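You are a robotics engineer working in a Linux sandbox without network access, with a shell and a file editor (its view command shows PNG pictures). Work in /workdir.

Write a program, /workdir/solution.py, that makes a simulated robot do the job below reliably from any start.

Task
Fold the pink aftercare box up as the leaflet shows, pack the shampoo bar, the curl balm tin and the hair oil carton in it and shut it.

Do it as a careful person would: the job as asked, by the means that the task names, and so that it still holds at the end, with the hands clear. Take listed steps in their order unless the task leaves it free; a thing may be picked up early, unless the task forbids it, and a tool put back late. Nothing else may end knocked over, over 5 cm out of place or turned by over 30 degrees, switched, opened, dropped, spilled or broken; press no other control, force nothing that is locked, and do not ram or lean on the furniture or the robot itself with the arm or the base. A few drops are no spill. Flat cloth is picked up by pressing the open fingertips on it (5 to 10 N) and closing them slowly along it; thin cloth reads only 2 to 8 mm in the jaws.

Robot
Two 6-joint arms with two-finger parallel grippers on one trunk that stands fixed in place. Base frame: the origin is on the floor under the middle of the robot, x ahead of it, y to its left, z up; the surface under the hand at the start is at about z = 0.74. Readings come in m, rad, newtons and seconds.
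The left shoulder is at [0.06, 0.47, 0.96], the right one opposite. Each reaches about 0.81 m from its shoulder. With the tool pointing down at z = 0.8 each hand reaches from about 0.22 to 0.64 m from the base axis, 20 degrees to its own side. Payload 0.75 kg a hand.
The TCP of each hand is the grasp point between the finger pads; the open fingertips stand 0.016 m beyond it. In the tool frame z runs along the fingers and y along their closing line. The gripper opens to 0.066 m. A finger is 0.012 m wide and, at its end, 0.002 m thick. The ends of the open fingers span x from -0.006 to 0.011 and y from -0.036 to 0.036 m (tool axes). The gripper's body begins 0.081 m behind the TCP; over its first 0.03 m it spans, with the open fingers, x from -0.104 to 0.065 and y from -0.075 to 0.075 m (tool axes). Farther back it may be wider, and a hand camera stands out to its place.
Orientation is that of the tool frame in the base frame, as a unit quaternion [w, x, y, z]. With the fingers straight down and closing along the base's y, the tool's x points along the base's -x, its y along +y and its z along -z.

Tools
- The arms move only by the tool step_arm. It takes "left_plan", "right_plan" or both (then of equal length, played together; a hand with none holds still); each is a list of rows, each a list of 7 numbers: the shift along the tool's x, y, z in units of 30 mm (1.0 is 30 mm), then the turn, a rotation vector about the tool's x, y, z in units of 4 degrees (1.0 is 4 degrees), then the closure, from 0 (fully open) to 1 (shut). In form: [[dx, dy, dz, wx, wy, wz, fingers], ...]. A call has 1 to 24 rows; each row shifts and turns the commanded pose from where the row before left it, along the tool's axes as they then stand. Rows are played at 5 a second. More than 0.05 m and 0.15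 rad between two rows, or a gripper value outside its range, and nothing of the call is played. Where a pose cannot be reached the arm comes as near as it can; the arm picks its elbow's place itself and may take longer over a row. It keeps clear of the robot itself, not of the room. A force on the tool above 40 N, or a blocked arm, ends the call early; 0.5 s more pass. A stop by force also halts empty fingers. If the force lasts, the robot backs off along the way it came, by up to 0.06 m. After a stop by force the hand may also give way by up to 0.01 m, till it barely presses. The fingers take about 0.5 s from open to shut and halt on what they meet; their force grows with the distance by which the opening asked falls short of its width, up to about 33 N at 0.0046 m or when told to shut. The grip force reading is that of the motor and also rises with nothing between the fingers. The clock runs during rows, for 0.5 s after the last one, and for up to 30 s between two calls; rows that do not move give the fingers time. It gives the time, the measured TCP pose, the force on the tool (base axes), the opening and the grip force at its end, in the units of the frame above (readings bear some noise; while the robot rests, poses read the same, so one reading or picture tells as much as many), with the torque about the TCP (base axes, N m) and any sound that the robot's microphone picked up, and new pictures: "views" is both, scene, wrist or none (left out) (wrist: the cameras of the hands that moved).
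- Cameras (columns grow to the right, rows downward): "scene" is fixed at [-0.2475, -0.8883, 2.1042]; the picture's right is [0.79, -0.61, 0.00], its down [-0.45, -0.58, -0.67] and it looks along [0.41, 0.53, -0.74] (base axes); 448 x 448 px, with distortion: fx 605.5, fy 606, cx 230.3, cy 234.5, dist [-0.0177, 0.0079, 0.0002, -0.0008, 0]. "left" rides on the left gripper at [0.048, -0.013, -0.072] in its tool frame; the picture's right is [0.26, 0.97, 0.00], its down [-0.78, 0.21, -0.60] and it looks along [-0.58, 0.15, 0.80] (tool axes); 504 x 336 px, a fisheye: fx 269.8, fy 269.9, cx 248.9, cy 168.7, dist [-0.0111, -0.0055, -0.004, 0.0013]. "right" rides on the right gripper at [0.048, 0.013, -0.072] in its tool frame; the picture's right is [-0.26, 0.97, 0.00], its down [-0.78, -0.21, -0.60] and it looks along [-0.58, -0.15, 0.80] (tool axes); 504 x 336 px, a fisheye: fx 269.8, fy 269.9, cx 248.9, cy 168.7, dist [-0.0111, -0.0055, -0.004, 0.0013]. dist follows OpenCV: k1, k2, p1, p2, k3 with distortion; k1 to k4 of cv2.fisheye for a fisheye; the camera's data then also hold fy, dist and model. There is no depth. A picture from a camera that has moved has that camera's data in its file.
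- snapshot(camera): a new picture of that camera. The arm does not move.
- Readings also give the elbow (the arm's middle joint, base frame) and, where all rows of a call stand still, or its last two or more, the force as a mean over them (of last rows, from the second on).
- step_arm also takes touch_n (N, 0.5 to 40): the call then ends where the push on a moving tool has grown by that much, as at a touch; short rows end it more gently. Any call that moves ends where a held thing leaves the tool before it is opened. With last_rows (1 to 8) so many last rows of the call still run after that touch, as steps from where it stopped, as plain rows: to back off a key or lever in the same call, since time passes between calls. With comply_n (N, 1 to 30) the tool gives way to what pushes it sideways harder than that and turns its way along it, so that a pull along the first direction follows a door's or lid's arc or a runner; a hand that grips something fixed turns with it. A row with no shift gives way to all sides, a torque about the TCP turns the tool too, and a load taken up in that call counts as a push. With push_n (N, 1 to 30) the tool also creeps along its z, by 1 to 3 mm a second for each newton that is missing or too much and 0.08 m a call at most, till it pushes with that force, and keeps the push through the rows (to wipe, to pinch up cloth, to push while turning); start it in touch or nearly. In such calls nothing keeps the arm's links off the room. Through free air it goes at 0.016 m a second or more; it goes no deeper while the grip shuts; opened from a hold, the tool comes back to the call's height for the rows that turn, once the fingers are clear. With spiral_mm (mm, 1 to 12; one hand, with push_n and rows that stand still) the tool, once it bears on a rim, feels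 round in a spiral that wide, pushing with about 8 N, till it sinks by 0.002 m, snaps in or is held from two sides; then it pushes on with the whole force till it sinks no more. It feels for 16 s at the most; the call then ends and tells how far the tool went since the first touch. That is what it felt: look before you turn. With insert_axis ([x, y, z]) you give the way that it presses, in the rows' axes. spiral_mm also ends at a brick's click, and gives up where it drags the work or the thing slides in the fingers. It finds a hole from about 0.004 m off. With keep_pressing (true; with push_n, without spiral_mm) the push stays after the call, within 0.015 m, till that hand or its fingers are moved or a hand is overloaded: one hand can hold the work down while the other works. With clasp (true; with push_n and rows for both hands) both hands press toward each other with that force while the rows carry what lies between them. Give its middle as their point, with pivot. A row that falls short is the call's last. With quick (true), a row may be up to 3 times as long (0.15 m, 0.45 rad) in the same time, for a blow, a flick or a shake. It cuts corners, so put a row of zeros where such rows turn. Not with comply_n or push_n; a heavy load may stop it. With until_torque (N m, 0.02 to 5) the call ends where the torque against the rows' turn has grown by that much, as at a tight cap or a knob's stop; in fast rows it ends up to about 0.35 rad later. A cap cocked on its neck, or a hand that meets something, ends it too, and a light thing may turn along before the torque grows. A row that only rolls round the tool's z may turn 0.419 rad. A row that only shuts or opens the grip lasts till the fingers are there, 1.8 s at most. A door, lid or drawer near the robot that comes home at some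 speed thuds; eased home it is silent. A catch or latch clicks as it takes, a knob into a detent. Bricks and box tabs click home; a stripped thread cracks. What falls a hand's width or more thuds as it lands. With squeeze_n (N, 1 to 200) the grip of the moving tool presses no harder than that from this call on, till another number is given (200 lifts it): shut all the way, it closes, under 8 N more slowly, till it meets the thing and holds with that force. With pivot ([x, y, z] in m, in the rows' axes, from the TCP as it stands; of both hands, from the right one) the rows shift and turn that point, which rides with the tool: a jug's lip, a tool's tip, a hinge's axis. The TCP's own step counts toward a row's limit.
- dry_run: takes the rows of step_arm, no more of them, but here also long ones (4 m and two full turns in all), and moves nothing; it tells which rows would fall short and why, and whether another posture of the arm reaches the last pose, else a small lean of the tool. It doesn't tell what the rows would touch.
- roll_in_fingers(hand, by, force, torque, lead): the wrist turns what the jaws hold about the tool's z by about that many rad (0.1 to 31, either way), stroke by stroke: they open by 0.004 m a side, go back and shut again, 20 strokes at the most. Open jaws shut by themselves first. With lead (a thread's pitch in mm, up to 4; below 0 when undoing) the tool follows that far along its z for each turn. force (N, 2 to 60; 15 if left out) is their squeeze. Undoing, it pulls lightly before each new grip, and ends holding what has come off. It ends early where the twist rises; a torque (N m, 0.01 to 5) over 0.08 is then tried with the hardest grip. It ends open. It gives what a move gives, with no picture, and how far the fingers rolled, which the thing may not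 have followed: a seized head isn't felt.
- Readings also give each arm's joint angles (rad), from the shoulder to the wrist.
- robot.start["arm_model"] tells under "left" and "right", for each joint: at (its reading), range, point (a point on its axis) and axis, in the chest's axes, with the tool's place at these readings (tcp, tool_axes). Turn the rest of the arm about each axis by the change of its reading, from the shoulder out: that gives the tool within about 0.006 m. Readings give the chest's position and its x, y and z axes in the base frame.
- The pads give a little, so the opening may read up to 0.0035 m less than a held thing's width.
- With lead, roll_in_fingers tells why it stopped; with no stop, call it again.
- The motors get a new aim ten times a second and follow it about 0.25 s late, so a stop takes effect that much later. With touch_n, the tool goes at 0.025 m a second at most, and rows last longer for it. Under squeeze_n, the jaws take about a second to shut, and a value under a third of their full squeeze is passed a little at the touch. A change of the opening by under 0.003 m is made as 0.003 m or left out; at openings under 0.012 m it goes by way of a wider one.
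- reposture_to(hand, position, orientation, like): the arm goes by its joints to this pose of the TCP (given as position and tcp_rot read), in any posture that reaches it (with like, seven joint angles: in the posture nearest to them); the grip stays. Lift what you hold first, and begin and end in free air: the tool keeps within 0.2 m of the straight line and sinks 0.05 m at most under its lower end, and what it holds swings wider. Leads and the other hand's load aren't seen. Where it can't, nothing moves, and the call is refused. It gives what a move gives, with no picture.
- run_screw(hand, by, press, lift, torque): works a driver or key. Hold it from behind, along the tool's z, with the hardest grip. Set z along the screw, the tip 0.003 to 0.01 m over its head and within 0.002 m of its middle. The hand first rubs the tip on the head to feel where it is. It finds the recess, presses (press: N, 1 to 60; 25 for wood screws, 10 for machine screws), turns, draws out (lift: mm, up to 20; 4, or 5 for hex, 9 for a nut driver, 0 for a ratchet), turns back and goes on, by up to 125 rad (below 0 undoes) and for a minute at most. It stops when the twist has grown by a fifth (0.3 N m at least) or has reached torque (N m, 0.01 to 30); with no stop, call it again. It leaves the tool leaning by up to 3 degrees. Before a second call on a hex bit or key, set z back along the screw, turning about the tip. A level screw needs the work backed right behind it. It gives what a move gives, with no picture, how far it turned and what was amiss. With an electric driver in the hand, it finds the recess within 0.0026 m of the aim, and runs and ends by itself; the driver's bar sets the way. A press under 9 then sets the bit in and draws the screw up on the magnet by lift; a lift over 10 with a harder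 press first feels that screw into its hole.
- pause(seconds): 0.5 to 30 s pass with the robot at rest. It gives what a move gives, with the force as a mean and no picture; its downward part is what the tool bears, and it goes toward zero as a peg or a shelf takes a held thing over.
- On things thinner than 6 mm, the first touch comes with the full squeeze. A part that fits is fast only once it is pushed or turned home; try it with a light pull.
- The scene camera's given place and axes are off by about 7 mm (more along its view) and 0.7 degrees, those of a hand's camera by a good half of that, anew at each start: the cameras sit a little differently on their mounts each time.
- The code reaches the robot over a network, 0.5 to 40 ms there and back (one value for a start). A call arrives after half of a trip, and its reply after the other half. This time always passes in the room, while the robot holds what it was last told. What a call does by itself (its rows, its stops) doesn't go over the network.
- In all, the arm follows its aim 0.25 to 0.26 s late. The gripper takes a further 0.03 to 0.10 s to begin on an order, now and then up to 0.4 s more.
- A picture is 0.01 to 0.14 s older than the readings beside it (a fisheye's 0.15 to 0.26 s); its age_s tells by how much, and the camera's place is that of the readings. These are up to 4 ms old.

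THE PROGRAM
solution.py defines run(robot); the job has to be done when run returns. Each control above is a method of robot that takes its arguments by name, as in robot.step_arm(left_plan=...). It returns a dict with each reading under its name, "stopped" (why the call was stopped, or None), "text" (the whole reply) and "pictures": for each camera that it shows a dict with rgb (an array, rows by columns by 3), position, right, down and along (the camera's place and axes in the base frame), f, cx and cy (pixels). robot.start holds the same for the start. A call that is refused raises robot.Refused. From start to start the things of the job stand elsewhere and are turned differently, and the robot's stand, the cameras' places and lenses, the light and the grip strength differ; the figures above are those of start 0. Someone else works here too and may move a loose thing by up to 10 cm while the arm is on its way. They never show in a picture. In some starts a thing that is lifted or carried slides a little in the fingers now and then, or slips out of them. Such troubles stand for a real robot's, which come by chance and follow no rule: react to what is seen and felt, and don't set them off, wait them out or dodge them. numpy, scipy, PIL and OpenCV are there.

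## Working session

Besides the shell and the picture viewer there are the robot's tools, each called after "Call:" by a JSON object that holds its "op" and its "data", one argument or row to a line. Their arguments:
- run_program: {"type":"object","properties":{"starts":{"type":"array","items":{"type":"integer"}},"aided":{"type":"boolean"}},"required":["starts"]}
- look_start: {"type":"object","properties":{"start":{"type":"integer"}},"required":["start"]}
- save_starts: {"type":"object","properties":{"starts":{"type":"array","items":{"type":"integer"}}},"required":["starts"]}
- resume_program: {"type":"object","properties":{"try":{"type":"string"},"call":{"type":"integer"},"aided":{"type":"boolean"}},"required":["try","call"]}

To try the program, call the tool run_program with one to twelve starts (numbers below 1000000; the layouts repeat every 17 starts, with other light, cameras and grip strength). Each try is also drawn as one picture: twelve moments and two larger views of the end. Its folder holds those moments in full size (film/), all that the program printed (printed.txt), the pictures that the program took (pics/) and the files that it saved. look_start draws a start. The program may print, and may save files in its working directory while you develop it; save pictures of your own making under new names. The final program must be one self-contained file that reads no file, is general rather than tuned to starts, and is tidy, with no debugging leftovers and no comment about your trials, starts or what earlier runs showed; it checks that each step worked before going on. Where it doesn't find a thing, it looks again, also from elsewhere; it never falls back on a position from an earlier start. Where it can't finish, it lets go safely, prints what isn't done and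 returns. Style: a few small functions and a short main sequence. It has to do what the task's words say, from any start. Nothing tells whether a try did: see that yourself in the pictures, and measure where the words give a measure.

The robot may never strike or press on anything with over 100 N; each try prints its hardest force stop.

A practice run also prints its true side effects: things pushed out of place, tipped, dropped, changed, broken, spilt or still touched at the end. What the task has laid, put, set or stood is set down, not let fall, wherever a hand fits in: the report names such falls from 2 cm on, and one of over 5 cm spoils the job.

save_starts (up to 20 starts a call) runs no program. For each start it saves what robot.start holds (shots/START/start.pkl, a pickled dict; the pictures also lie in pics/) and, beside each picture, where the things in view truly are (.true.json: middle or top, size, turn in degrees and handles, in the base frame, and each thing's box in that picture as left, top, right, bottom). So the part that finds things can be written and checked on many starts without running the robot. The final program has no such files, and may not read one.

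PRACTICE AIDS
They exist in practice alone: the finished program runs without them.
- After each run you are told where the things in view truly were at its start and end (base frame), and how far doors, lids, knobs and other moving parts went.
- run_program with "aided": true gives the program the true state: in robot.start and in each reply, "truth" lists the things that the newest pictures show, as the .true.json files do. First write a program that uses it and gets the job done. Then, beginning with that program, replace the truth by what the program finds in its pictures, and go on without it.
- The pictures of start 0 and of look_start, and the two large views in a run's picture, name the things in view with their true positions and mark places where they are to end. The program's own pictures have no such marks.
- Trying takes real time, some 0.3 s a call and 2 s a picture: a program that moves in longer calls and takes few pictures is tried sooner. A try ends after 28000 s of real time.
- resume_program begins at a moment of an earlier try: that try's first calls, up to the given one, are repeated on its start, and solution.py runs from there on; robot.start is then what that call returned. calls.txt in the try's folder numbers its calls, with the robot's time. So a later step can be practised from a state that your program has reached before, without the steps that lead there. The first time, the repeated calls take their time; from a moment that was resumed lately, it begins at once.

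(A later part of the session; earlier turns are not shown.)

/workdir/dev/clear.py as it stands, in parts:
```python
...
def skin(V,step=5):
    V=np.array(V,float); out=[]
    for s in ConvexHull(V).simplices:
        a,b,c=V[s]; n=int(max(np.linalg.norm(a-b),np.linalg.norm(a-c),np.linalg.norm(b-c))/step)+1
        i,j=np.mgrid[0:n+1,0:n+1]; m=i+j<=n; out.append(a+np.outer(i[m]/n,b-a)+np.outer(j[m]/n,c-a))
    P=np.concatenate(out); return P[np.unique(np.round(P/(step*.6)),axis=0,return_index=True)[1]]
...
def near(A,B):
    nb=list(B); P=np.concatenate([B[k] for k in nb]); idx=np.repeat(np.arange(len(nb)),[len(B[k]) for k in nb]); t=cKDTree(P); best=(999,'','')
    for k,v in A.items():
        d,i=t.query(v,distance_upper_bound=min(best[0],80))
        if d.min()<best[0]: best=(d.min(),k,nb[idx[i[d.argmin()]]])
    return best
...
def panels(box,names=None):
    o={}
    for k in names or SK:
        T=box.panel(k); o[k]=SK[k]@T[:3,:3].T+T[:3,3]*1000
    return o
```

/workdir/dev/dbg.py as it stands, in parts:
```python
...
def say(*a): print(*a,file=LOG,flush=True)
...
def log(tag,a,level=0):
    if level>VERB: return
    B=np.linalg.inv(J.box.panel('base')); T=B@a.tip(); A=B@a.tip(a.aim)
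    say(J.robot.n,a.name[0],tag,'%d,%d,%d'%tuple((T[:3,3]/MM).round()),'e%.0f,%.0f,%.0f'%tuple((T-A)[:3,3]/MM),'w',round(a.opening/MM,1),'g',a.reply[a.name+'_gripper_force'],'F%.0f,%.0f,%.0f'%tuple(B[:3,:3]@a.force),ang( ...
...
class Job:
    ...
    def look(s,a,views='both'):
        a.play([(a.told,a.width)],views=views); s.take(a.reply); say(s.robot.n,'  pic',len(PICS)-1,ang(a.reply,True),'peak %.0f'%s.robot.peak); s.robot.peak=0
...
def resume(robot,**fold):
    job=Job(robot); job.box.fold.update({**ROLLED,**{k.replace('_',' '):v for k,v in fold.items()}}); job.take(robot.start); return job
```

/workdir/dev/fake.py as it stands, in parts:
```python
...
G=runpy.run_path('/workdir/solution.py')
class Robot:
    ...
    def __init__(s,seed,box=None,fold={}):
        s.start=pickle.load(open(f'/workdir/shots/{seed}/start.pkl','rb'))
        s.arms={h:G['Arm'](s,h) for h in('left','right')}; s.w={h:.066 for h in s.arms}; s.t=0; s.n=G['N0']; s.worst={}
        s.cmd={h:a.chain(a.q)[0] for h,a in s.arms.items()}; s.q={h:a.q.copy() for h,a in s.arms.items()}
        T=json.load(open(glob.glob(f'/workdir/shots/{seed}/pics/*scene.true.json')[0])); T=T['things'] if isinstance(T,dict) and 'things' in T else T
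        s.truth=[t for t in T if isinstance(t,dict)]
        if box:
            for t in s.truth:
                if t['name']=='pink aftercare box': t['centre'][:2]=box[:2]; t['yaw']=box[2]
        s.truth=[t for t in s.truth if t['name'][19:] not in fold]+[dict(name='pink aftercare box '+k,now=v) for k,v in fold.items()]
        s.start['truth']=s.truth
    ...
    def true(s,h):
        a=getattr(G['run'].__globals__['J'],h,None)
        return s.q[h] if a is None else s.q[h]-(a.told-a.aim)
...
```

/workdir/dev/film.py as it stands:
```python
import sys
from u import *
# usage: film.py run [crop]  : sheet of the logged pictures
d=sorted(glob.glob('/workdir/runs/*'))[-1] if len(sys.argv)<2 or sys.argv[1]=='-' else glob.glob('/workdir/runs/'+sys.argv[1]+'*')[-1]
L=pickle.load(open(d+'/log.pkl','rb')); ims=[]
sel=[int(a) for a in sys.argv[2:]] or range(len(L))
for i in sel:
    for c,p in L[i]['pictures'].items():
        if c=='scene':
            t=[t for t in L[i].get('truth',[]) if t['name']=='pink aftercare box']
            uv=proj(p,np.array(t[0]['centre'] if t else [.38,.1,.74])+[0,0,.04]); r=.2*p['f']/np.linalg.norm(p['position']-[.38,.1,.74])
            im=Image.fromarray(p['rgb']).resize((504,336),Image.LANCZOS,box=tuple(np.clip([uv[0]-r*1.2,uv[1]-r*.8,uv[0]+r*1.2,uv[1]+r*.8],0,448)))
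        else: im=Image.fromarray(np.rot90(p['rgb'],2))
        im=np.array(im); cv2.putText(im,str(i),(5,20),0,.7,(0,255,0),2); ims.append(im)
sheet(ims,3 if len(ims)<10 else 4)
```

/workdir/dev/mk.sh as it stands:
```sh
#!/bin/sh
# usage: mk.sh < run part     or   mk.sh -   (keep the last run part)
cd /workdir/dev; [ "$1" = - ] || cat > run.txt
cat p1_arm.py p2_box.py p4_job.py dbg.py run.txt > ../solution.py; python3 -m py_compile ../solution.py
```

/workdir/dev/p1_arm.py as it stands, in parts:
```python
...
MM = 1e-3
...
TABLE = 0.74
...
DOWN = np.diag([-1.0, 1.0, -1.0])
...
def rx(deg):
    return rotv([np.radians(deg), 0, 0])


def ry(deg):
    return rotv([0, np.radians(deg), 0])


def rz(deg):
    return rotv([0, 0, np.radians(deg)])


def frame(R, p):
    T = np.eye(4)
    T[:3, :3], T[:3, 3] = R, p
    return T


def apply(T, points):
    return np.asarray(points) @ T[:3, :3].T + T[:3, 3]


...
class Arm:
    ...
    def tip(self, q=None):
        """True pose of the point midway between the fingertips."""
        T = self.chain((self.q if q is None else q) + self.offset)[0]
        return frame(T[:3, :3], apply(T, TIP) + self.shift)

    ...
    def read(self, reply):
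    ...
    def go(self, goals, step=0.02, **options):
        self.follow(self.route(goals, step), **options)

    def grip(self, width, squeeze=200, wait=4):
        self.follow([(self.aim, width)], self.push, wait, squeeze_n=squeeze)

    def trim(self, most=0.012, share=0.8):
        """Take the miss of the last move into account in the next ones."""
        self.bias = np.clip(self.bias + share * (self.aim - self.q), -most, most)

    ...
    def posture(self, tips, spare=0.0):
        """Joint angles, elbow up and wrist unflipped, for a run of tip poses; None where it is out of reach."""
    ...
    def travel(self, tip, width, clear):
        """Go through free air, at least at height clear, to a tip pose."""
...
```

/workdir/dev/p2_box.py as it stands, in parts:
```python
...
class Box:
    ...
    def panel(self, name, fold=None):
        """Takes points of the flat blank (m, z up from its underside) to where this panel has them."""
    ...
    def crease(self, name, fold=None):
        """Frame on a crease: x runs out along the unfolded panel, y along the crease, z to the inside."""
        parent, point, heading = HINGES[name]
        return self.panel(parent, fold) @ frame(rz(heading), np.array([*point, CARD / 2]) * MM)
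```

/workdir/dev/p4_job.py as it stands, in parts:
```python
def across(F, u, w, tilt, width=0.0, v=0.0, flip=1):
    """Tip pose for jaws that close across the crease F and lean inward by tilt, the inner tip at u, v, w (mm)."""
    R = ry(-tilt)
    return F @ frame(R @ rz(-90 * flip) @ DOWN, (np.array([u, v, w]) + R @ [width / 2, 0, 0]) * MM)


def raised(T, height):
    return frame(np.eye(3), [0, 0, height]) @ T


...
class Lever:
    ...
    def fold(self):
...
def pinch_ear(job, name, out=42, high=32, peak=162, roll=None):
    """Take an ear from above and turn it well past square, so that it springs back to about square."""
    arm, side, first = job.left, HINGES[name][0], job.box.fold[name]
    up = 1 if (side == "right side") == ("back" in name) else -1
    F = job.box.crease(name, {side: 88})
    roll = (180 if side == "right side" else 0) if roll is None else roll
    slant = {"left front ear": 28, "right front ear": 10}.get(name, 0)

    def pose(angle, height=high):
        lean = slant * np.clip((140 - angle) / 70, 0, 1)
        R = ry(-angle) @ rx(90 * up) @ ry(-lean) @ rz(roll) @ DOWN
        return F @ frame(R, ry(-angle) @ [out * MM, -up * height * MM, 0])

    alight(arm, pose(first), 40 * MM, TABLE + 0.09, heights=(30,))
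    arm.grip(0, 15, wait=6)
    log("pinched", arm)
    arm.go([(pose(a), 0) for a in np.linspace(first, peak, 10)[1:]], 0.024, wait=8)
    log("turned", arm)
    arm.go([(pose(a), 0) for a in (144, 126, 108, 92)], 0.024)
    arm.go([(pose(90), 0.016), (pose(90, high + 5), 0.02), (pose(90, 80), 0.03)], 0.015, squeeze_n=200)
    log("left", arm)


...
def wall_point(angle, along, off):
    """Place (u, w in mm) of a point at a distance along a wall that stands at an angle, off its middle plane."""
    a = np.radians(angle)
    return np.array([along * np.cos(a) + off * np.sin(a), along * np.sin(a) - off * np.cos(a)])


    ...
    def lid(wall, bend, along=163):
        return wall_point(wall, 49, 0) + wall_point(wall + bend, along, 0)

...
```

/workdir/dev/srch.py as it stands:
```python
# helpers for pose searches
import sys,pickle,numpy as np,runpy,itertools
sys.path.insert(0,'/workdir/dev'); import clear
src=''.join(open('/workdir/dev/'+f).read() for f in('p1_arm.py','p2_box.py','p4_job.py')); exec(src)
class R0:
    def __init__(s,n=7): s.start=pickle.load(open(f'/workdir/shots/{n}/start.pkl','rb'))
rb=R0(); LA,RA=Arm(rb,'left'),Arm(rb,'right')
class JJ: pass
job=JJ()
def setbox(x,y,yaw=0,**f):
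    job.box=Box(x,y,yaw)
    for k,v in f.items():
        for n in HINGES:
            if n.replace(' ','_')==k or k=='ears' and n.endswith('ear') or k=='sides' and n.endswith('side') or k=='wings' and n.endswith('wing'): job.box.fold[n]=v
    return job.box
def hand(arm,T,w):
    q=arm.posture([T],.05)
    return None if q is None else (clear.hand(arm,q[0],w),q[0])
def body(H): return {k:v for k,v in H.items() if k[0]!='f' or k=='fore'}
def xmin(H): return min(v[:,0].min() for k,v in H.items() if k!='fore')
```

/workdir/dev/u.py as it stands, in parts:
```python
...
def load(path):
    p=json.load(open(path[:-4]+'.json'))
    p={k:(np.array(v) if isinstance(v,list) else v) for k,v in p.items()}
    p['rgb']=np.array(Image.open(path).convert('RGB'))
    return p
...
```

```bash
cd /workdir/dev; cat >> srch.py <<'E'
import json,glob
def things(n):
    T=json.load(open(glob.glob(f'/workdir/shots/{n}/pics/*scene.true.json')[0])); T=T['things'] if isinstance(T,dict) and 'things' in T else T
    return {t['name']:t for t in T if isinstance(t,dict)}
def leaflet(t):
    R=rz(t['yaw']); V=[(x,y,z) for x in(-210,210) for y,z in((-96,0),(96,0),(38,265))]
    return {'leaflet':clear.skin(V,8)@R.T+[t['centre'][0]*1000,t['centre'][1]*1000,740]}
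def wingpose(b,name,a,slant,roll,out=33,y=238):
    up=-1 if 'right' in name else 1
    return b.crease(name)@frame(ry(-a)@rx(90*up)@ry(slant)@rz(roll)@DOWN,ry(-a)@np.array([out,-up*(y-197),0])*MM)
E
cat > /tmp/s.py <<'E'
exec(open('/workdir/dev/srch.py').read())
b=setbox(.372,.08,0,sides=89,ears=90,front_wall=90,wall_top=80,inner_wall=99,back_wall=36,lid=1,lid_flap=30)
Hs={}
for slant in(0,25):
  q=LA.posture([wingpose(b,"right lid wing",a,slant,180) for a in np.linspace(0,165,12)],.05); Hs[slant]=[clear.hand(LA,x,.04) for x in q[:8]]
  print(slant,[round(max(v[:,0].max() for v in h.values())) for h in Hs[slant]])
for n in range(17):
    T=things(n); t=T.get('box leaflet'); p=T['pink aftercare box']
    if t is None: print(n,None,p['centre'],p['yaw']); continue
    L=leaflet(t); foot=np.array([[x,-.096,0] for x in(-.21,.21)])@rz(t['yaw']).T+t['centre']
    print(n,p['centre'][:2],p['yaw'],t['yaw'],foot[:,:2].round(2).tolist(),[round(min(clear.near(h,L)[0] for h in H)) for H in Hs.values()])
E
python3 /tmp/s.py
```

```text
0 [544, 547, 544, 546, 545, 537, 524, 522]
25 [610, 613, 606, 588, 567, 549, 524, 511]
0 None [0.457, 0.053, 0.741] 24.0
1 None [0.371, 0.029, 0.741] 13.0
2 None [0.447, 0.147, 0.741] -11.0
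3 None [0.437, -0.007, 0.741] -6.0
4 None [0.422, 0.079, 0.741] 31.0
5 None [0.388, 0.106, 0.741] -8.0
6 None [0.47, 0.101, 0.741] -11.0
7 None [0.379, 0.065, 0.741] 5.0
8 None [0.477, 0.137, 0.741] 24.0
9 None [0.495, 0.214, 0.741] -8.0
10 None [0.441, 0.227, 0.741] -9.0
11 None [0.423, 0.181, 0.741] 24.0
12 None [0.43, 0.19, 0.741] -2.0
13 None [0.388, 0.112, 0.741] -11.0
14 None [0.381, 0.161, 0.741] 21.0
15 None [0.446, 0.118, 0.741] -6.0
16 None [0.406, 0.212, 0.741] -2.0
```

```bash
cd /workdir/dev; python3 - <<'E'
s=open('srch.py').read()
s=s.replace("""    T=json.load(open(glob.glob(f'/workdir/shots/{n}/pics/*scene.true.json')[0])); T=T['things'] if isinstance(T,dict) and 'things' in T else T
    return {t['name']:t for t in T if isinstance(t,dict)}""","""    o={}
    for f in glob.glob(f'/workdir/shots/{n}/pics/*.true.json'):
        T=json.load(open(f)); T=T['things'] if isinstance(T,dict) and 'things' in T else T
        o.update({t['name']:t for t in T if isinstance(t,dict)})
    return o""")
open('srch.py','w').write(s)
E
python3 /tmp/s.py; ls ../shots; python3 - <<'E'
exec(open('/workdir/dev/srch.py').read())
print(sorted({k for n in range(17) for k in things(n) if not k.startswith('pink')}))
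E
```

```text
0 [544, 547, 544, 546, 545, 537, 524, 522]
25 [610, 613, 606, 588, 567, 549, 524, 511]
0 None [0.457, 0.053, 0.741] 24.0
1 None [0.371, 0.029, 0.741] 13.0
2 None [0.447, 0.147, 0.741] -11.0
3 None [0.437, -0.007, 0.741] -6.0
4 None [0.422, 0.079, 0.741] 31.0
5 None [0.388, 0.106, 0.741] -8.0
6 None [0.47, 0.101, 0.741] -11.0
7 None [0.379, 0.065, 0.741] 5.0
8 None [0.477, 0.137, 0.741] 24.0
9 None [0.495, 0.214, 0.741] -8.0
10 None [0.441, 0.227, 0.741] -9.0
11 None [0.423, 0.181, 0.741] 24.0
12 None [0.43, 0.19, 0.741] -2.0
13 None [0.388, 0.112, 0.741] -11.0
14 None [0.381, 0.161, 0.741] 21.0
15 None [0.446, 0.118, 0.741] -6.0
16 None [0.406, 0.212, 0.741] -2.0
0
1
10
11
12
13
14
15
16
2
3
4
5
6
7
8
9
['curl balm tin', 'goods tray', 'hair oil carton', 'shampoo bar']
```

```bash
cd /workdir/dev; cat >> p4_job.py <<'E'


def backed(T, distance):
    return T @ frame(np.eye(3), [0, 0, -distance])


def close_in(arm, tip, width, clear, distance=35):
    """Come to a pose along the fingers, trimming the arm's error on the way."""
    arm.travel(backed(tip, (distance + 25) * MM), width, clear)
    arm.go([(backed(tip, distance * MM), width)], 0.015)
    arm.trim()
    arm.go([(tip, width)], 0.008)


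def pinch_wing(job, name, peak=160, squeeze=20):
    """Take a wing from beyond the lid's end and turn it well past square."""
    arm, F = job.left, job.box.crease(name)
    up, first = -1 if "right" in name else 1, job.box.fold[name]

    def pose(angle):
        slant = 25 * np.clip((angle - 30) / 90, 0, 1)
        R = ry(-angle) @ rx(90 * up) @ ry(slant) @ rz(180) @ DOWN
        return F @ frame(R, ry(-angle) @ [32 * MM, -up * 39 * MM, 0])

    close_in(arm, pose(first), 40 * MM, TABLE + 0.2)
    arm.grip(0, squeeze, wait=6)
    log("pinched", arm)
    for a0, a1 in ((first, 40), (40, 80), (80, 120), (120, 145)):
        arm.go([(pose(a), 0) for a in np.linspace(a0, a1, 4)[1:]], 0.024)
        log("turn %d" % a1, arm)
    arm.go([(pose(peak), 0)], 0.024, wait=8)
    log("turned", arm)
    job.look(arm)
    arm.go([(pose(a), 0) for a in (144, 126, 108, 92)], 0.024)
    arm.go([(pose(90), 0.016), (backed(pose(90), 0.005), 0.02), (backed(pose(90), 0.075), 0.03)], 0.015, squeeze_n=200)
    log("left", arm)
E
./mk.sh <<'E'
N0=445
def run(robot):
    job=resume(robot,lid_flap=30,right_back_ear=92,left_back_ear=92,back_wall=36,lid=1)
    job.left.go([(backed(job.left.tip(job.left.aim),.04),.05)])
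    pinch_wing(job,"right lid wing")
    job.look(job.left)
    say("RIGHT WING",job.robot.n)
    pinch_wing(job,"left lid wing")
    job.look(job.left)
E
python3 fake.py 7 '((.372,.08,0),{})' | tail -20
```

```text
Traceback (most recent call last):
  File "/workdir/dev/fake.py", line 69, in <module>
    G['run'](r); print('ok',r.n,'calls',round(r.t),'s')
    ~~~~~~~~^^^
  File "/workdir/solution.py", line 694, in run
    pinch_wing(job,"right lid wing")
    ~~~~~~~~~~^^^^^^^^^^^^^^^^^^^^^^
  File "/workdir/solution.py", line 621, in pinch_wing
    close_in(arm, pose(first), 40 * MM, TABLE + 0.2)
    ~~~~~~~~^^^^^^^^^^^^^^^^^^^^^^^^^^^^^^^^^^^^^^^^
  File "/workdir/solution.py", line 605, in close_in
    arm.travel(backed(tip, (distance + 25) * MM), width, clear)
    ~~~~~~~~~~^^^^^^^^^^^^^^^^^^^^^^^^^^^^^^^^^^^^^^^^^^^^^^^^^
  File "/workdir/solution.py", line 230, in travel
    raise Mishap("the %s hand does not reach" % self.name)
<run_path>.Mishap: the left hand does not reach
```

```bash
cd /workdir/dev; cat > /tmp/s.py <<'E'
exec(open('/workdir/dev/srch.py').read())
b=setbox(.372,.08,0,sides=89,ears=90,front_wall=90,wall_top=80,inner_wall=99,back_wall=36,lid=1,lid_flap=30)
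print(LA.range.round(2))
for name in("right lid wing","left lid wing"):
  for slant in(0,12,25):
   for back in(0,.06):
    T=backed(wingpose(b,name,0,slant,180),back); o=[]
    for up in(0,.04,.08):
        q=LA.posture([raised(T,up)]); o.append(None if q is None else q[0].round(2).tolist())
    print(name,slant,back,T[:3,3].round(3),o)
E
python3 /tmp/s.py
```

```text
[[-3.05  3.05]
 [-1.82  1.22]
 [ 0.03  3.11]
 [-3.05  3.05]
 [-1.83  2.2 ]
 [-3.05  3.05]]
right lid wing 0 0 [0.482 0.286 0.838] [[0.03, 0.56, 1.81, 1.1, 1.11, 2.46], [0.03, 0.47, 1.8, 1.06, 1.15, 2.56], [0.03, 0.39, 1.77, 1.02, 1.21, 2.66]]
right lid wing 0 0.06 [0.482 0.334 0.874] [[-0.09, 0.48, 1.8, 1.01, 1.23, 2.51], [-0.09, 0.4, 1.77, 0.98, 1.28, 2.6], [-0.09, 0.33, 1.72, 0.95, 1.35, 2.7]]
right lid wing 12 0 [0.482 0.286 0.838] [[0.03, 0.67, 1.59, 0.95, 1.33, 2.6], [0.03, 0.59, 1.58, 0.93, 1.38, 2.68], [0.03, 0.52, 1.55, 0.92, 1.44, 2.76]]
right lid wing 12 0.06 [0.494 0.333 0.873] [[-0.07, 0.64, 1.52, 0.88, 1.46, 2.64], [-0.07, 0.57, 1.49, 0.87, 1.52, 2.72], [-0.07, 0.51, 1.44, 0.87, 1.59, 2.8]]
right lid wing 25 0 [0.482 0.286 0.838] [[0.05, 0.82, 1.33, 0.84, 1.59, 2.72], [0.05, 0.75, 1.32, 0.84, 1.65, 2.78], [0.05, 0.68, 1.3, 0.85, 1.71, 2.85]]
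right lid wing 25 0.06 [0.507 0.329 0.871] [[-0.03, 0.84, 1.16, 0.81, 1.74, 2.77], [-0.03, 0.78, 1.14, 0.82, 1.8, 2.84], [-0.03, 0.73, 1.09, 0.84, 1.87, 2.91]]
left lid wing 0 0 [0.262 0.286 0.838] [[0.06, 0.14, 2.64, 1.36, 0.95, -1.13], [0.06, -0.04, 2.63, 1.23, 1.01, -0.9], [0.06, -0.2, 2.58, 1.13, 1.08, -0.68]]
left lid wing 0 0.06 [0.262 0.334 0.874] [[-0.17, -0.02, 2.62, 1.07, 1.11, -0.97], [-0.17, -0.17, 2.58, 1.0, 1.21, -0.79], [-0.17, -0.3, 2.51, 0.95, 1.32, -0.62]]
left lid wing 12 0 [0.262 0.286 0.838] [[0.09, 0.08, 2.8, 1.72, 0.87, -1.4], [0.09, -0.16, 2.78, 1.5, 0.86, -1.07], [0.09, -0.35, 2.73, 1.31, 0.9, -0.76]]
left lid wing 12 0.06 [0.25  0.333 0.873] [[-0.21, -0.16, 2.81, 1.28, 1.0, -1.14], [-0.21, -0.37, 2.76, 1.14, 1.09, -0.86], [-0.21, -0.51, 2.69, 1.05, 1.2, -0.64]]
left lid wing 25 0 [0.262 0.286 0.838] [[0.23, 0.08, 2.95, 2.27, 0.92, -1.77], [0.23, -0.25, 2.93, 2.0, 0.73, -1.38], [0.23, -0.5, 2.87, 1.63, 0.66, -0.9]]
left lid wing 25 0.06 [0.237 0.329 0.871] [[-0.19, -0.29, 3.02, 1.62, 0.91, -1.39], [-0.19, -0.61, 2.96, 1.33, 0.95, -0.91], [-0.19, -0.8, 2.87, 1.16, 1.04, -0.59]]
```

```bash
cd /workdir/dev; python3 - <<'E'
s=open('fake.py').read()
s=s.replace("""        s.truth=[t for t in s.truth if t['name'][19:] not in fold]+""","""        s.truth=[t for t in s.truth if t['name'][19:] not in fold and not (G['N0'] and 'now' in t)]+""")
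open('fake.py','w').write(s)
E
python3 fake.py 7 '((.372,.08,0),{})' | tail -20
```

```text
call 457 {'left': (7, 'rail', 'lid flap')}
call 458 {'left': (0, 'eye', 'lid flap')}
call 459 {'left': (0, 'eye', 'lid flap')}
call 460 {'left': (1, 'eye', 'lid flap')}
call 472 {'left': (7, 'rail', 'lid flap')}
call 473 {'left': (0, 'eye', 'lid flap')}
call 474 {'left': (0, 'eye', 'lid flap')}
call 475 {'left': (1, 'eye', 'lid flap')}
ok 477 calls 58 s
```

```bash
cd /workdir/dev; cat > /tmp/s.py <<'E'
exec(open('/workdir/dev/srch.py').read())
b=setbox(.372,.08,0,sides=89,ears=90,front_wall=90,wall_top=80,inner_wall=99,back_wall=36,lid=1,lid_flap=30)
name="right lid wing"
for out,y in((32,236),(36,240),(34,244)):
 for slant in(0,8,15,25):
  o=[]
  for a in(120,140,150,155,160,165):
    T=wingpose(b,name,a,slant,180,out,y); h=hand(LA,T,.003)[0]
    best=None
    for lf in range(40,-60,-5):
        b.fold['lid flap']=lf; d=clear.near(h,clear.panels(b,['lid flap']))
        P=np.concatenate(list(h.values())); L=apply(np.linalg.inv(b.panel('lid flap')),P/1000)*1000
        m=(abs(L[:,0])<73-(L[:,1]-268.6)*.29)&(L[:,1]>268.6)&(L[:,1]<309.5)&(L[:,2]<3)
        if not m.any(): best=lf; break
    L=apply(np.linalg.inv(b.panel('lid')),P/1000)*1000; m=(abs(L[:,0])<77)&(L[:,1]>126)&(L[:,1]<268.6)
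    o.append((best,round(L[m,2].min()-3)))
  print(out,y,slant,o)
E
python3 /tmp/s.py
```

```text
32 236 0 [(-20, 5), (None, -3), (None, -7), (None, -9), (None, -11), (None, -13)]
32 236 8 [(-5, 9), (-40, 1), (None, -4), (None, -6), (None, -9), (None, -11)]
32 236 15 [(5, 13), (-15, 3), (None, -2), (None, -5), (None, -7), (None, -10)]
32 236 25 [(20, 17), (-5, 6), (-15, 1), (None, -2), (None, -5), (None, -8)]
36 240 0 [(-15, 9), (-30, 0), (None, -4), (None, -6), (None, -9), (None, -11)]
36 240 8 [(0, 14), (-20, 4), (None, -1), (None, -4), (None, -6), (None, -9)]
36 240 15 [(10, 17), (-10, 7), (-20, 2), (None, -1), (None, -4), (None, -7)]
36 240 25 [(30, 21), (0, 10), (-10, 4), (-20, 1), (None, -3), (None, -6)]
34 244 0 [(-15, 10), (-25, 1), (None, -3), (None, -5), (None, -7), (None, -9)]
34 244 8 [(0, 14), (-20, 5), (None, 0), (None, -2), (None, -5), (None, -7)]
34 244 15 [(10, 16), (-10, 7), (-20, 1), (None, -1), (None, -4), (None, -6)]
34 244 25 [(25, 20), (0, 10), (-10, 4), (-20, 1), (None, -2), (None, -5)]
```

```bash
cd /workdir/dev; python3 - <<'E'
s=open('p4_job.py').read()
s=s[:s.index('def pinch_wing')]
s+='''def pinch_wing(job, name, peak=135, squeeze=20):
    """Take a wing from beyond the lid's end and turn it past square."""
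    arm, F = job.left, job.box.crease(name)
    up, first = -1 if "right" in name else 1, job.box.fold[name]

    def pose(angle):
        slant = 22 * np.clip((angle - 30) / 90, 0, 1)
        R = ry(-angle) @ rx(90 * up) @ ry(slant) @ rz(180) @ DOWN
        return F @ frame(R, ry(-angle) @ [32 * MM, -up * 37 * MM, 0])

    close_in(arm, pose(first), 40 * MM, TABLE + 0.2)
    arm.grip(0, squeeze, wait=6)
    log("pinched", arm)
    for a0, a1 in ((first, 40), (40, 80), (80, 110), (110, peak)):
        arm.go([(pose(a), 0) for a in np.linspace(a0, a1, 4)[1:]], 0.024)
        log("turn %d" % a1, arm)
    job.look(arm)
    arm.go([(pose(a), 0) for a in (115, 95, 75)], 0.024)
    arm.go([(pose(72), 0.016), (backed(pose(72), 0.005), 0.02), (backed(pose(72), 0.06), 0.03)], 0.015, squeeze_n=200)
    log("left", arm)


def squeeze_wing(job, name, gap=10):
    """Curl a wing that stands up against the lid, with the other finger behind the lid."""
    arm, F = job.left, job.box.crease(name)
    up = -1 if "right" in name else 1

    def goal(u, front, back):
        return F @ frame(rx(90 * up) @ rz(180) @ DOWN, np.array([u, -up * 35, (front + back) / 2]) * MM), (front - back) * MM

    start = goal(24 / np.tan(np.radians(job.box.fold[name])) + 28, 24, -14)
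    close_in(arm, *start, TABLE + 0.2)
    for u, front, back in ((5, 24, -6), (-10, 22, -2), (-22, 16, -1.5), (-28, gap - 1.5, -1.5)):
        arm.go([goal(u, front, back)], 0.006, squeeze_n=20)
        log("curl %d" % u, arm)
    arm.grip(arm.width, 20, wait=6)
    job.look(arm)
    arm.go([goal(-22, 18, -3), goal(-8, 24, -6), goal(25, 24, -10)], 0.008, squeeze_n=200)
    arm.go([(backed(goal(25, 24, -10)[0], 0.09), arm.width)], 0.02)
    log("left", arm)


def pinch_tuck(job, flip, peak=105):
    arm, F, first = job.left, job.box.crease("lid flap"), job.box.fold["lid flap"]

    def pose(angle):
        return across(F, *wall_point(angle, 17, 0), angle - 90, 0, 0, flip)

    close_in(arm, pose(first), 40 * MM, TABLE + 0.2)
    arm.grip(0, 20, wait=6)
    log("pinched", arm)
    for a0, a1 in ((first, 60), (60, 85), (85, peak)):
        arm.go([(pose(a), 0) for a in np.linspace(a0, a1, 4)[1:]], 0.024)
        log("turn %d" % a1, arm)
    job.look(arm)
    arm.go([(pose(a), 0) for a in (90, 72, 55)], 0.024)
    arm.go([(pose(52), 0.016), (backed(pose(52), 0.005), 0.02), (backed(pose(52), 0.06), 0.03)], 0.015, squeeze_n=200)
    log("left", arm)


def squeeze_tuck(job, flip, gap=7):
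    arm, F, first = job.left, job.box.crease("lid flap"), job.box.fold["lid flap"]

    def goal(u, front, back):
        return across(F, u, front, -90, front - back, 0, flip), (front - back) * MM

    u, front = wall_point(first, 32, 1.5)
    close_in(arm, *goal(u + 6, front, -14), TABLE + 0.2, 20)
    for u, front, back in ((8, 30, -8), (-5, 30, -3), (-16, 26, -2), (-25, 18, -1.5), (-30, gap - 1.5, -1.5)):
        arm.go([goal(u, front, back)], 0.006, squeeze_n=20)
        log("curl %d" % u, arm)
    arm.grip(arm.width, 20, wait=6)
    job.look(arm)
    arm.go([goal(-25, 20, -3), goal(-14, 30, -6), goal(5, 32, -10), goal(60, 32, -10)], 0.008, squeeze_n=200)
    log("left", arm)
'''
open('p4_job.py','w').write(s)
E
./mk.sh <<'E'
N0=445
def run(robot):
    job=resume(robot,lid_flap=30,right_back_ear=92,left_back_ear=92,back_wall=36,lid=1)
    job.left.go([(backed(job.left.tip(job.left.aim),.04),.05)])
    for name in ("right lid wing","left lid wing"):
        pinch_wing(job,name)
        job.box.fold[name]=72; job.look(job.left)
        say("PINCHED",job.robot.n)
        squeeze_wing(job,name)
        job.look(job.left)
        say("SQUEEZED",job.robot.n)
E
python3 fake.py 7 '((.372,.08,0),{})' | tail -20
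```

```text
call 457 {'left': (9, 'rail', 'lid flap')}
call 458 {'left': (9, 'rail', 'lid flap')}
call 459 {'left': (11, 'rail', 'lid flap')}
call 485 {'left': (9, 'rail', 'lid flap')}
call 486 {'left': (9, 'rail', 'lid flap')}
ok 503 calls 87 s
```

Call:
{"op": "resume_program", "data": {
  "try": "045_start7",
  "call": 445,
  "aided": true
}}

```text
start 7: the program ran to its end; ended at 784 s after 57 calls; force stops 0; side effects: care front is still touched; care inner is still touched; picture: runs/046_start7/film.png
truly, at the start (base frame, m): pink aftercare box middle [0.379, 0.065, 0.741], turned 5.0 degrees; shampoo bar middle [0.49, -0.268, 0.754], turned 107.0 degrees; pink aftercare box inside top [0.379, 0.067, 0.743], turned 5.0 degrees; curl balm tin middle [0.414, -0.286, 0.754], turned 95.0 degrees; hair oil carton middle [0.343, -0.302, 0.754], turned 100.0 degrees; pink aftercare box left side middle [0.273, 0.056, 0.741], turned to -0.0 degrees (shut 90.0, open 0.0); pink aftercare box back wall middle [0.37, 0.166, 0.741], turned to -0.0 degrees (shut 90.0, open 0.0); pink aftercare box left back ear middle [0.265, 0.156, 0.741], turned to 0.0 degrees (shut 90.0, open 0.0); pink aftercare box front wall middle [0.388, -0.036, 0.741], turned to -0.0 degrees (shut 90.0, open 0.0); pink aftercare box right side middle [0.485, 0.075, 0.741], turned to -0.0 degrees (shut 90.0, open 0.0); pink aftercare box left front ear middle [0.283, -0.046, 0.741], turned to -0.0 degrees (shut 90.0, open 0.0); pink aftercare box wall top middle [0.391, -0.064, 0.741], turned to -0.0 degrees (shut 90.0, open 0.0); pink aftercare box right back ear middle [0.476, 0.175, 0.741], turned to 0.0 degrees (shut 90.0, open 0.0); goods tray middle [0.417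, -0.285, 0.745], turned 103.0 degrees; pink aftercare box inner wall middle [0.393, -0.091, 0.741], turned to 0.0 degrees (shut 90.0, open 0.0); pink aftercare box right front ear middle [0.494, -0.028, 0.741], turned to -0.0 degrees (shut 90.0, open 0.0)
truly, at the end (base frame, m): pink aftercare box middle [0.377, 0.076, 0.741], turned -4.0 degrees; shampoo bar middle [0.49, -0.268, 0.754], turned 107.0 degrees; pink aftercare box inside top [0.377, 0.077, 0.743], turned -4.0 degrees; curl balm tin middle [0.414, -0.286, 0.754], turned 95.0 degrees; hair oil carton middle [0.343, -0.302, 0.754], turned 100.0 degrees; pink aftercare box inner wall middle [0.371, 0.006, 0.767], turned to 100.4 degrees (shut 90.0, open 0.0); pink aftercare box front wall middle [0.371, -0.001, 0.766], turned to 90.0 degrees (shut 90.0, open 0.0); pink aftercare box wall top middle [0.371, 0.003, 0.791], turned to 80.0 degrees (shut 90.0, open 0.0); pink aftercare box left side middle [0.295, 0.082, 0.766], turned to 89.3 degrees (shut 90.0, open 0.0); pink aftercare box right side middle [0.458, 0.07, 0.766], turned to 88.8 degrees (shut 90.0, open 0.0); pink aftercare box left lid wing middle [0.305, 0.247, 0.829], turned to 69.3 degrees (shut 90.0, open 0.0); pink aftercare box left back ear middle [0.328, 0.151, 0.766], turned to 92.9 degrees (shut 90.0, open 0.0); pink aftercare box lid flap middle [0.395, 0.318, 0.872], turned to 13.7 degrees (shut 90.0, open 0.0); pink aftercare box right back ear middle [0.436, 0.144, 0.767], turned to 91.9 degrees (shut 90.0, open 0.0); pink aftercare box back wall middle [0.384, 0.172, 0.756], turned to 36.1 degrees (shut 90.0, open 0.0); pink aftercare box lid middle [0.389, 0.249, 0.814], turned to 0.9 degrees (shut 90.0, open 0.0)
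truly, parts that move: pink aftercare box left side turns from 90 (shut) to 0 (open) degrees: -0 at the start, -0 to 90 on the way, 89.3 at the end; pink aftercare box back wall turns from 90 (shut) to 0 (open) degrees: -0 at the start, -0.1 to 90.6 on the way, 36.1 at the end; pink aftercare box left back ear turns from 90 (shut) to 0 (open) degrees: 0 at the start, 0 to 163.3 on the way, 92.9 at the end; pink aftercare box front wall turns from 90 (shut) to 0 (open) degrees: -0 at the start, -0 to 90.5 on the way, 90 at the end; pink aftercare box right side turns from 90 (shut) to 0 (open) degrees: -0 at the start, -0 to 88.8 on the way, 88.8 at the end; pink aftercare box left front ear turns from 90 (shut) to 0 (open) degrees: -0 at the start, -0 to 89.6 on the way, 89.6 at the end; pink aftercare box wall top turns from 90 (shut) to 0 (open) degrees: -0 at the start, -0 to 80.2 on the way, 80 at the end; pink aftercare box right back ear turns from 90 (shut) to 0 (open) degrees: 0 at the start, 0 to 91.9 on the way, 91.9 at the end
```

```bash
cd /workdir/dev; ./lg; python3 film.py
```

```text
452 l pinched 108,202,95 e-1,-0,-2 w 2.0 g 20.8 F-6,-0,1 (373 77 0 y-1 t0) rsi:89 lsi:89 rbe:92 lfe:90 lbe:93 fw:90 wt:80 iw:100 li:1 lf:30
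453 l turn 40 103,188,111 e2,-1,-2 w 2.2 g 20.8 F0,-1,-4 (373 77 1 y-1 t0) rlw:36
454 l turn 80 85,185,121 e2,2,-1 w 5.2 g 21.5 F7,1,-0 (372 79 1 y0 t0) li:3 rlw:63 lf:24
455 l turn 110 71,189,121 e5,5,1 w 10.4 g 20.7 F7,3,1 (370 81 2 y1 t1) li:5 rlw:75 lf:18
456 l turn 135 56,187,114 e2,-0,-1 w 2.7 g 18.8 F5,-1,-3 (373 78 0 y-2 t0) bw:35 li:2 rlw:129 lf:8
457   pic 0 (373 78 1 y-2 t0) rsi:89 lsi:89 rfe:90 lbe:93 fw:90 wt:80 iw:100 bw:35 li:2 rlw:130 lf:8 peak 11
459 l left 89,224,164 e3,-0,-1 w 30.2 g 0.1 F1,-0,-3 (373 78 0 y-1 t0) li:-1 rlw:67 lf:21
460   pic 1 (373 78 0 y-1 t0) rsi:89 lsi:89 rbe:92 lbe:93 fw:90 wt:80 iw:100 bw:36 li:-1 rlw:67 lf:21 peak 9
PINCHED 460
466 l curl 5 87,200,99 e5,2,0 w 29.7 g 0.1 F7,1,-3 (372 79 0 y0 t0) bw:35 li:-0 rlw:85
467 l curl -10 73,201,101 e6,4,1 w 23.9 g 3.0 F5,1,-1 (369 80 0 y2 t0) li:2 rlw:92
468 l curl -22 64,205,101 e9,6,4 w 18.3 g 3.9 F8,3,-1 (366 81 0 y4 t0) bw:34 li:3 rlw:94
469 l curl -28 59,208,98 e10,7,3 w 10.1 g 0.8 F7,3,1 (364 81 0 y5 t0)
471   pic 2 (364 81 0 y5 t0) rsi:89 lsi:89 rbe:92 lbe:93 fw:90 wt:80 iw:100 bw:33 li:4 rlw:94 lf:21 peak 9
473 l left 139,257,146 e0,-0,-3 w 33.5 g 0.2 F-0,-0,-3 (364 81 0 y5 t0) bw:37 li:1 rlw:67
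474   pic 3 (365 81 0 y5 t0) rsi:89 lsi:89 rbe:92 lbe:93 fw:90 wt:80 iw:100 bw:37 li:1 rlw:67 lf:21 peak 9
SQUEEZED 474
480 l pinched -110,202,95 e-1,1,-3 w 2.1 g 20.2 F-1,0,-0 (365 81 0 y4 t0)
481 l turn 40 -103,189,111 e-1,1,-3 w 2.2 g 20.4 F-1,1,-2 (365 81 0 y4 t0) bw:36 li:2 llw:37
482 l turn 80 -84,183,120 e-1,0,-3 w 2.2 g 20.4 F1,-2,-3 (365 81 1 y4 t0) bw:35 li:4 llw:77
483 l turn 110 -66,183,119 e0,1,-3 w 2.1 g 19.9 F-3,-1,-1 (365 81 1 y4 t0) bw:34 li:5 llw:108 lf:19
484 l turn 135 -54,189,112 e0,1,-3 w 2.2 g 20.2 F-4,2,2 (365 81 0 y4 t0) bw:35 li:3 llw:133 lf:1
485   pic 4 (365 81 0 y4 t0) rsi:89 lsi:89 lfe:90 lbe:93 fw:90 wt:80 iw:100 li:2 rlw:67 llw:133 peak 8
487 l left -94,222,160 e-0,0,-5 w 30.1 g 0.0 F-1,-2,-3 (365 81 0 y4 t0) li:-1 llw:69 lf:14
488   pic 5 (365 81 0 y4 t0) rsi:89 lsi:89 rfe:90 lfe:90 lbe:93 fw:90 wt:80 iw:100 llw:69 lf:14 peak 9
PINCHED 488
494 l curl 5 -86,196,98 e-4,-1,-3 w 31.4 g 0.0 F-4,0,2 (369 79 0 y1 t0) llw:76
495 l curl -10 -72,195,99 e-5,-1,-2 w 23.2 g 0.2 F-3,1,3 (372 78 0 y-1 t0) llw:87
496 l curl -22 -60,197,98 e-5,-1,-2 w 16.9 g 0.1 F-5,1,2 (375 77 0 y-3 t0) li:1 llw:89
497 l curl -28 -54,199,95 e-5,-1,-1 w 9.7 g 0.1 F-5,1,3 (376 76 0 y-4 t0) llw:90
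499   pic 6 (377 76 0 y-4 t0) rsi:89 lsi:89 rbe:92 lbe:93 fw:90 wt:80 iw:100 bw:33 rlw:67 llw:90 lf:14 peak 9
501 l left -152,255,150 e-1,-3,-2 w 32.8 g 0.0 F1,-0,-3 (377 76 0 y-4 t0) bw:36 llw:69
502   pic 7 (377 76 0 y-4 t0) rsi:89 lsi:89 rbe:92 lbe:93 fw:90 wt:80 iw:100 bw:36 rlw:67 llw:69 lf:14 peak 8
SQUEEZED 502
```

View /tmp/a.png

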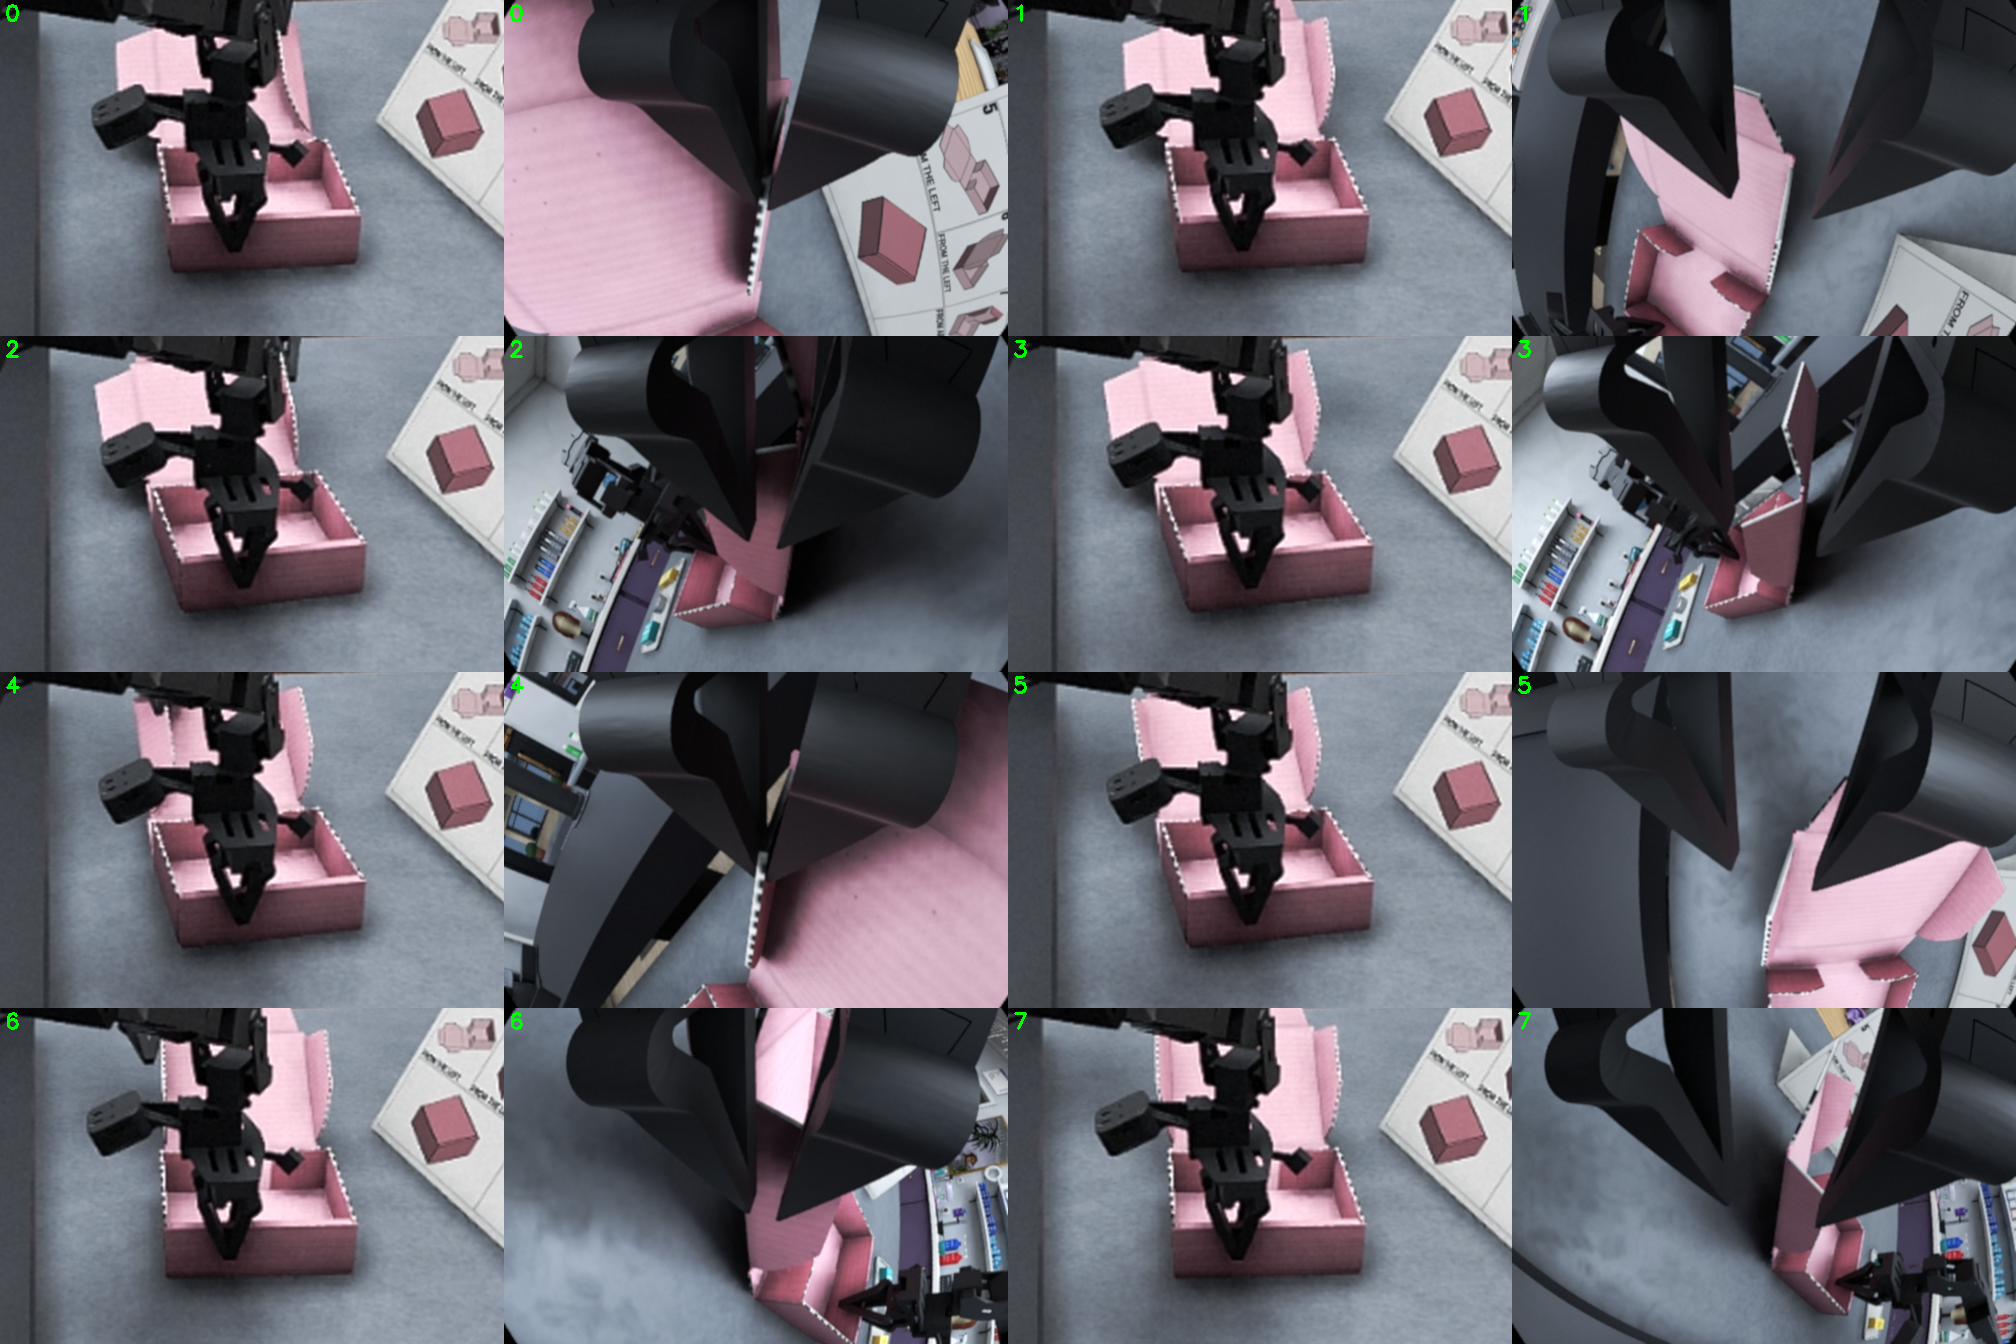

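```bash
cd /workdir/dev
python3 - <<'E'
s=open('p4_job.py').read()
a=s.index('def squeeze_wing'); b=s.index('def pinch_tuck')
s=s[:a]+'''def squeeze_wing(job, name, gap=9):
    """Push a wing that stands up over, then squeeze it against the lid with the other finger behind the lid."""
    arm, F = job.left, job.box.crease(name)
    up = -1 if "right" in name else 1

    def goal(u, w, turn, width):
        middle = np.array([u, -up * 35, w]) + ry(-turn) @ [-width / 2, 0, -9]
        return F @ frame(ry(90 - turn) @ rx(90 * up) @ DOWN, middle * MM), width * MM

    start = goal(33 / np.tan(np.radians(job.box.fold[name])) + 10, 33, 50, 64)
    close_in(arm, *start, TABLE + 0.2)
    for step in ((-12, 33, 50, 58), (-28, 32, 54, 52)):
        arm.go([goal(*step)], 0.006, push=-2 * F[:3, 0])
        log("push %d" % step[0], arm)
    for step in ((-32, 26, 63, 36), (-36, 17, 73, 22), (-38, gap - 1.5, 84, gap)):
        arm.go([goal(*step)], 0.005, squeeze_n=20)
        log("squeeze %d" % step[3], arm)
    arm.grip(arm.width, 20, wait=6)
    job.look(arm)
    arm.go([goal(-30, 18, 73, 24), goal(-18, 30, 60, 46), goal(14, 34, 50, 64)], 0.008, squeeze_n=200)
    arm.go([(backed(goal(14, 34, 50, 64)[0], 0.09), arm.width)], 0.02)
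    log("left", arm)


'''+s[b:]
s=s.replace("def pinch_wing(job, name, peak=135, squeeze=20):","def pinch_wing(job, name, peak=152, squeeze=24):")
s=s.replace("ry(-angle) @ [32 * MM, -up * 37 * MM, 0])","ry(-angle) @ [33 * MM, -up * 38 * MM, 0])")
s=s.replace("""    for a0, a1 in ((first, 40), (40, 80), (80, 110), (110, peak)):
        arm.go([(pose(a), 0) for a in np.linspace(a0, a1, 4)[1:]], 0.024)
        log("turn %d" % a1, arm)
    job.look(arm)
    arm.go([(pose(a), 0) for a in (115, 95, 75)], 0.024)
    arm.go([(pose(72), 0.016), (backed(pose(72), 0.005), 0.02), (backed(pose(72), 0.06), 0.03)], 0.015, squeeze_n=200)""","""    arm.go([(pose(a), 0) for a in np.linspace(first, peak, 10)[1:]], 0.024, wait=8)
    log("turned", arm)
    arm.go([(pose(a), 0) for a in (135, 118, 100, 85)], 0.024)
    arm.go([(pose(82), 0.016), (backed(pose(82), 0.005), 0.02), (backed(pose(82), 0.06), 0.03)], 0.015, squeeze_n=200)""")
open('p4_job.py','w').write(s)
E
./mk.sh <<'E'
N0=502
def run(robot):
    job=resume(robot,lid_flap=14,right_back_ear=92,left_back_ear=92,back_wall=36,lid=1,right_lid_wing=67,left_lid_wing=69)
    pinch_wing(job,"right lid wing")
    job.box.fold["right lid wing"]=80
    for name in ("right lid wing","left lid wing"):
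        job.look(job.left)
        say("READY",job.robot.n)
        squeeze_wing(job,name)
    job.look(job.left)
E
python3 fake.py 7 '((.377,.076,-4),{})' | tail -20
```

```text
call 512 {'left': (8, 'rail', 'lid flap')}
call 519 {'left': (8, 'eye', 'lid flap')}
call 520 {'left': (8, 'eye', 'lid flap')}
call 521 {'left': (8, 'eye', 'lid flap')}
call 522 {'left': (7, 'eye', 'lid flap')}
call 523 {'left': (8, 'eye', 'lid flap')}
call 524 {'left': (8, 'eye', 'lid flap')}
call 525 {'left': (8, 'eye', 'lid flap')}
call 526 {'left': (8, 'eye', 'lid flap')}
call 527 {'left': (8, 'eye', 'lid flap')}
call 534 {'left': (8, 'eye', 'lid flap')}
call 535 {'left': (7, 'eye', 'lid flap')}
call 536 {'left': (8, 'eye', 'lid flap')}
call 537 {'left': (6, 'eye', 'lid flap')}
call 538 {'left': (8, 'eye', 'lid flap')}
call 539 {'left': (8, 'eye', 'lid flap')}
call 540 {'left': (8, 'eye', 'lid flap')}
call 541 {'left': (8, 'eye', 'lid flap')}
call 542 {'left': (8, 'eye', 'lid flap')}
ok 544 calls 75 s
```

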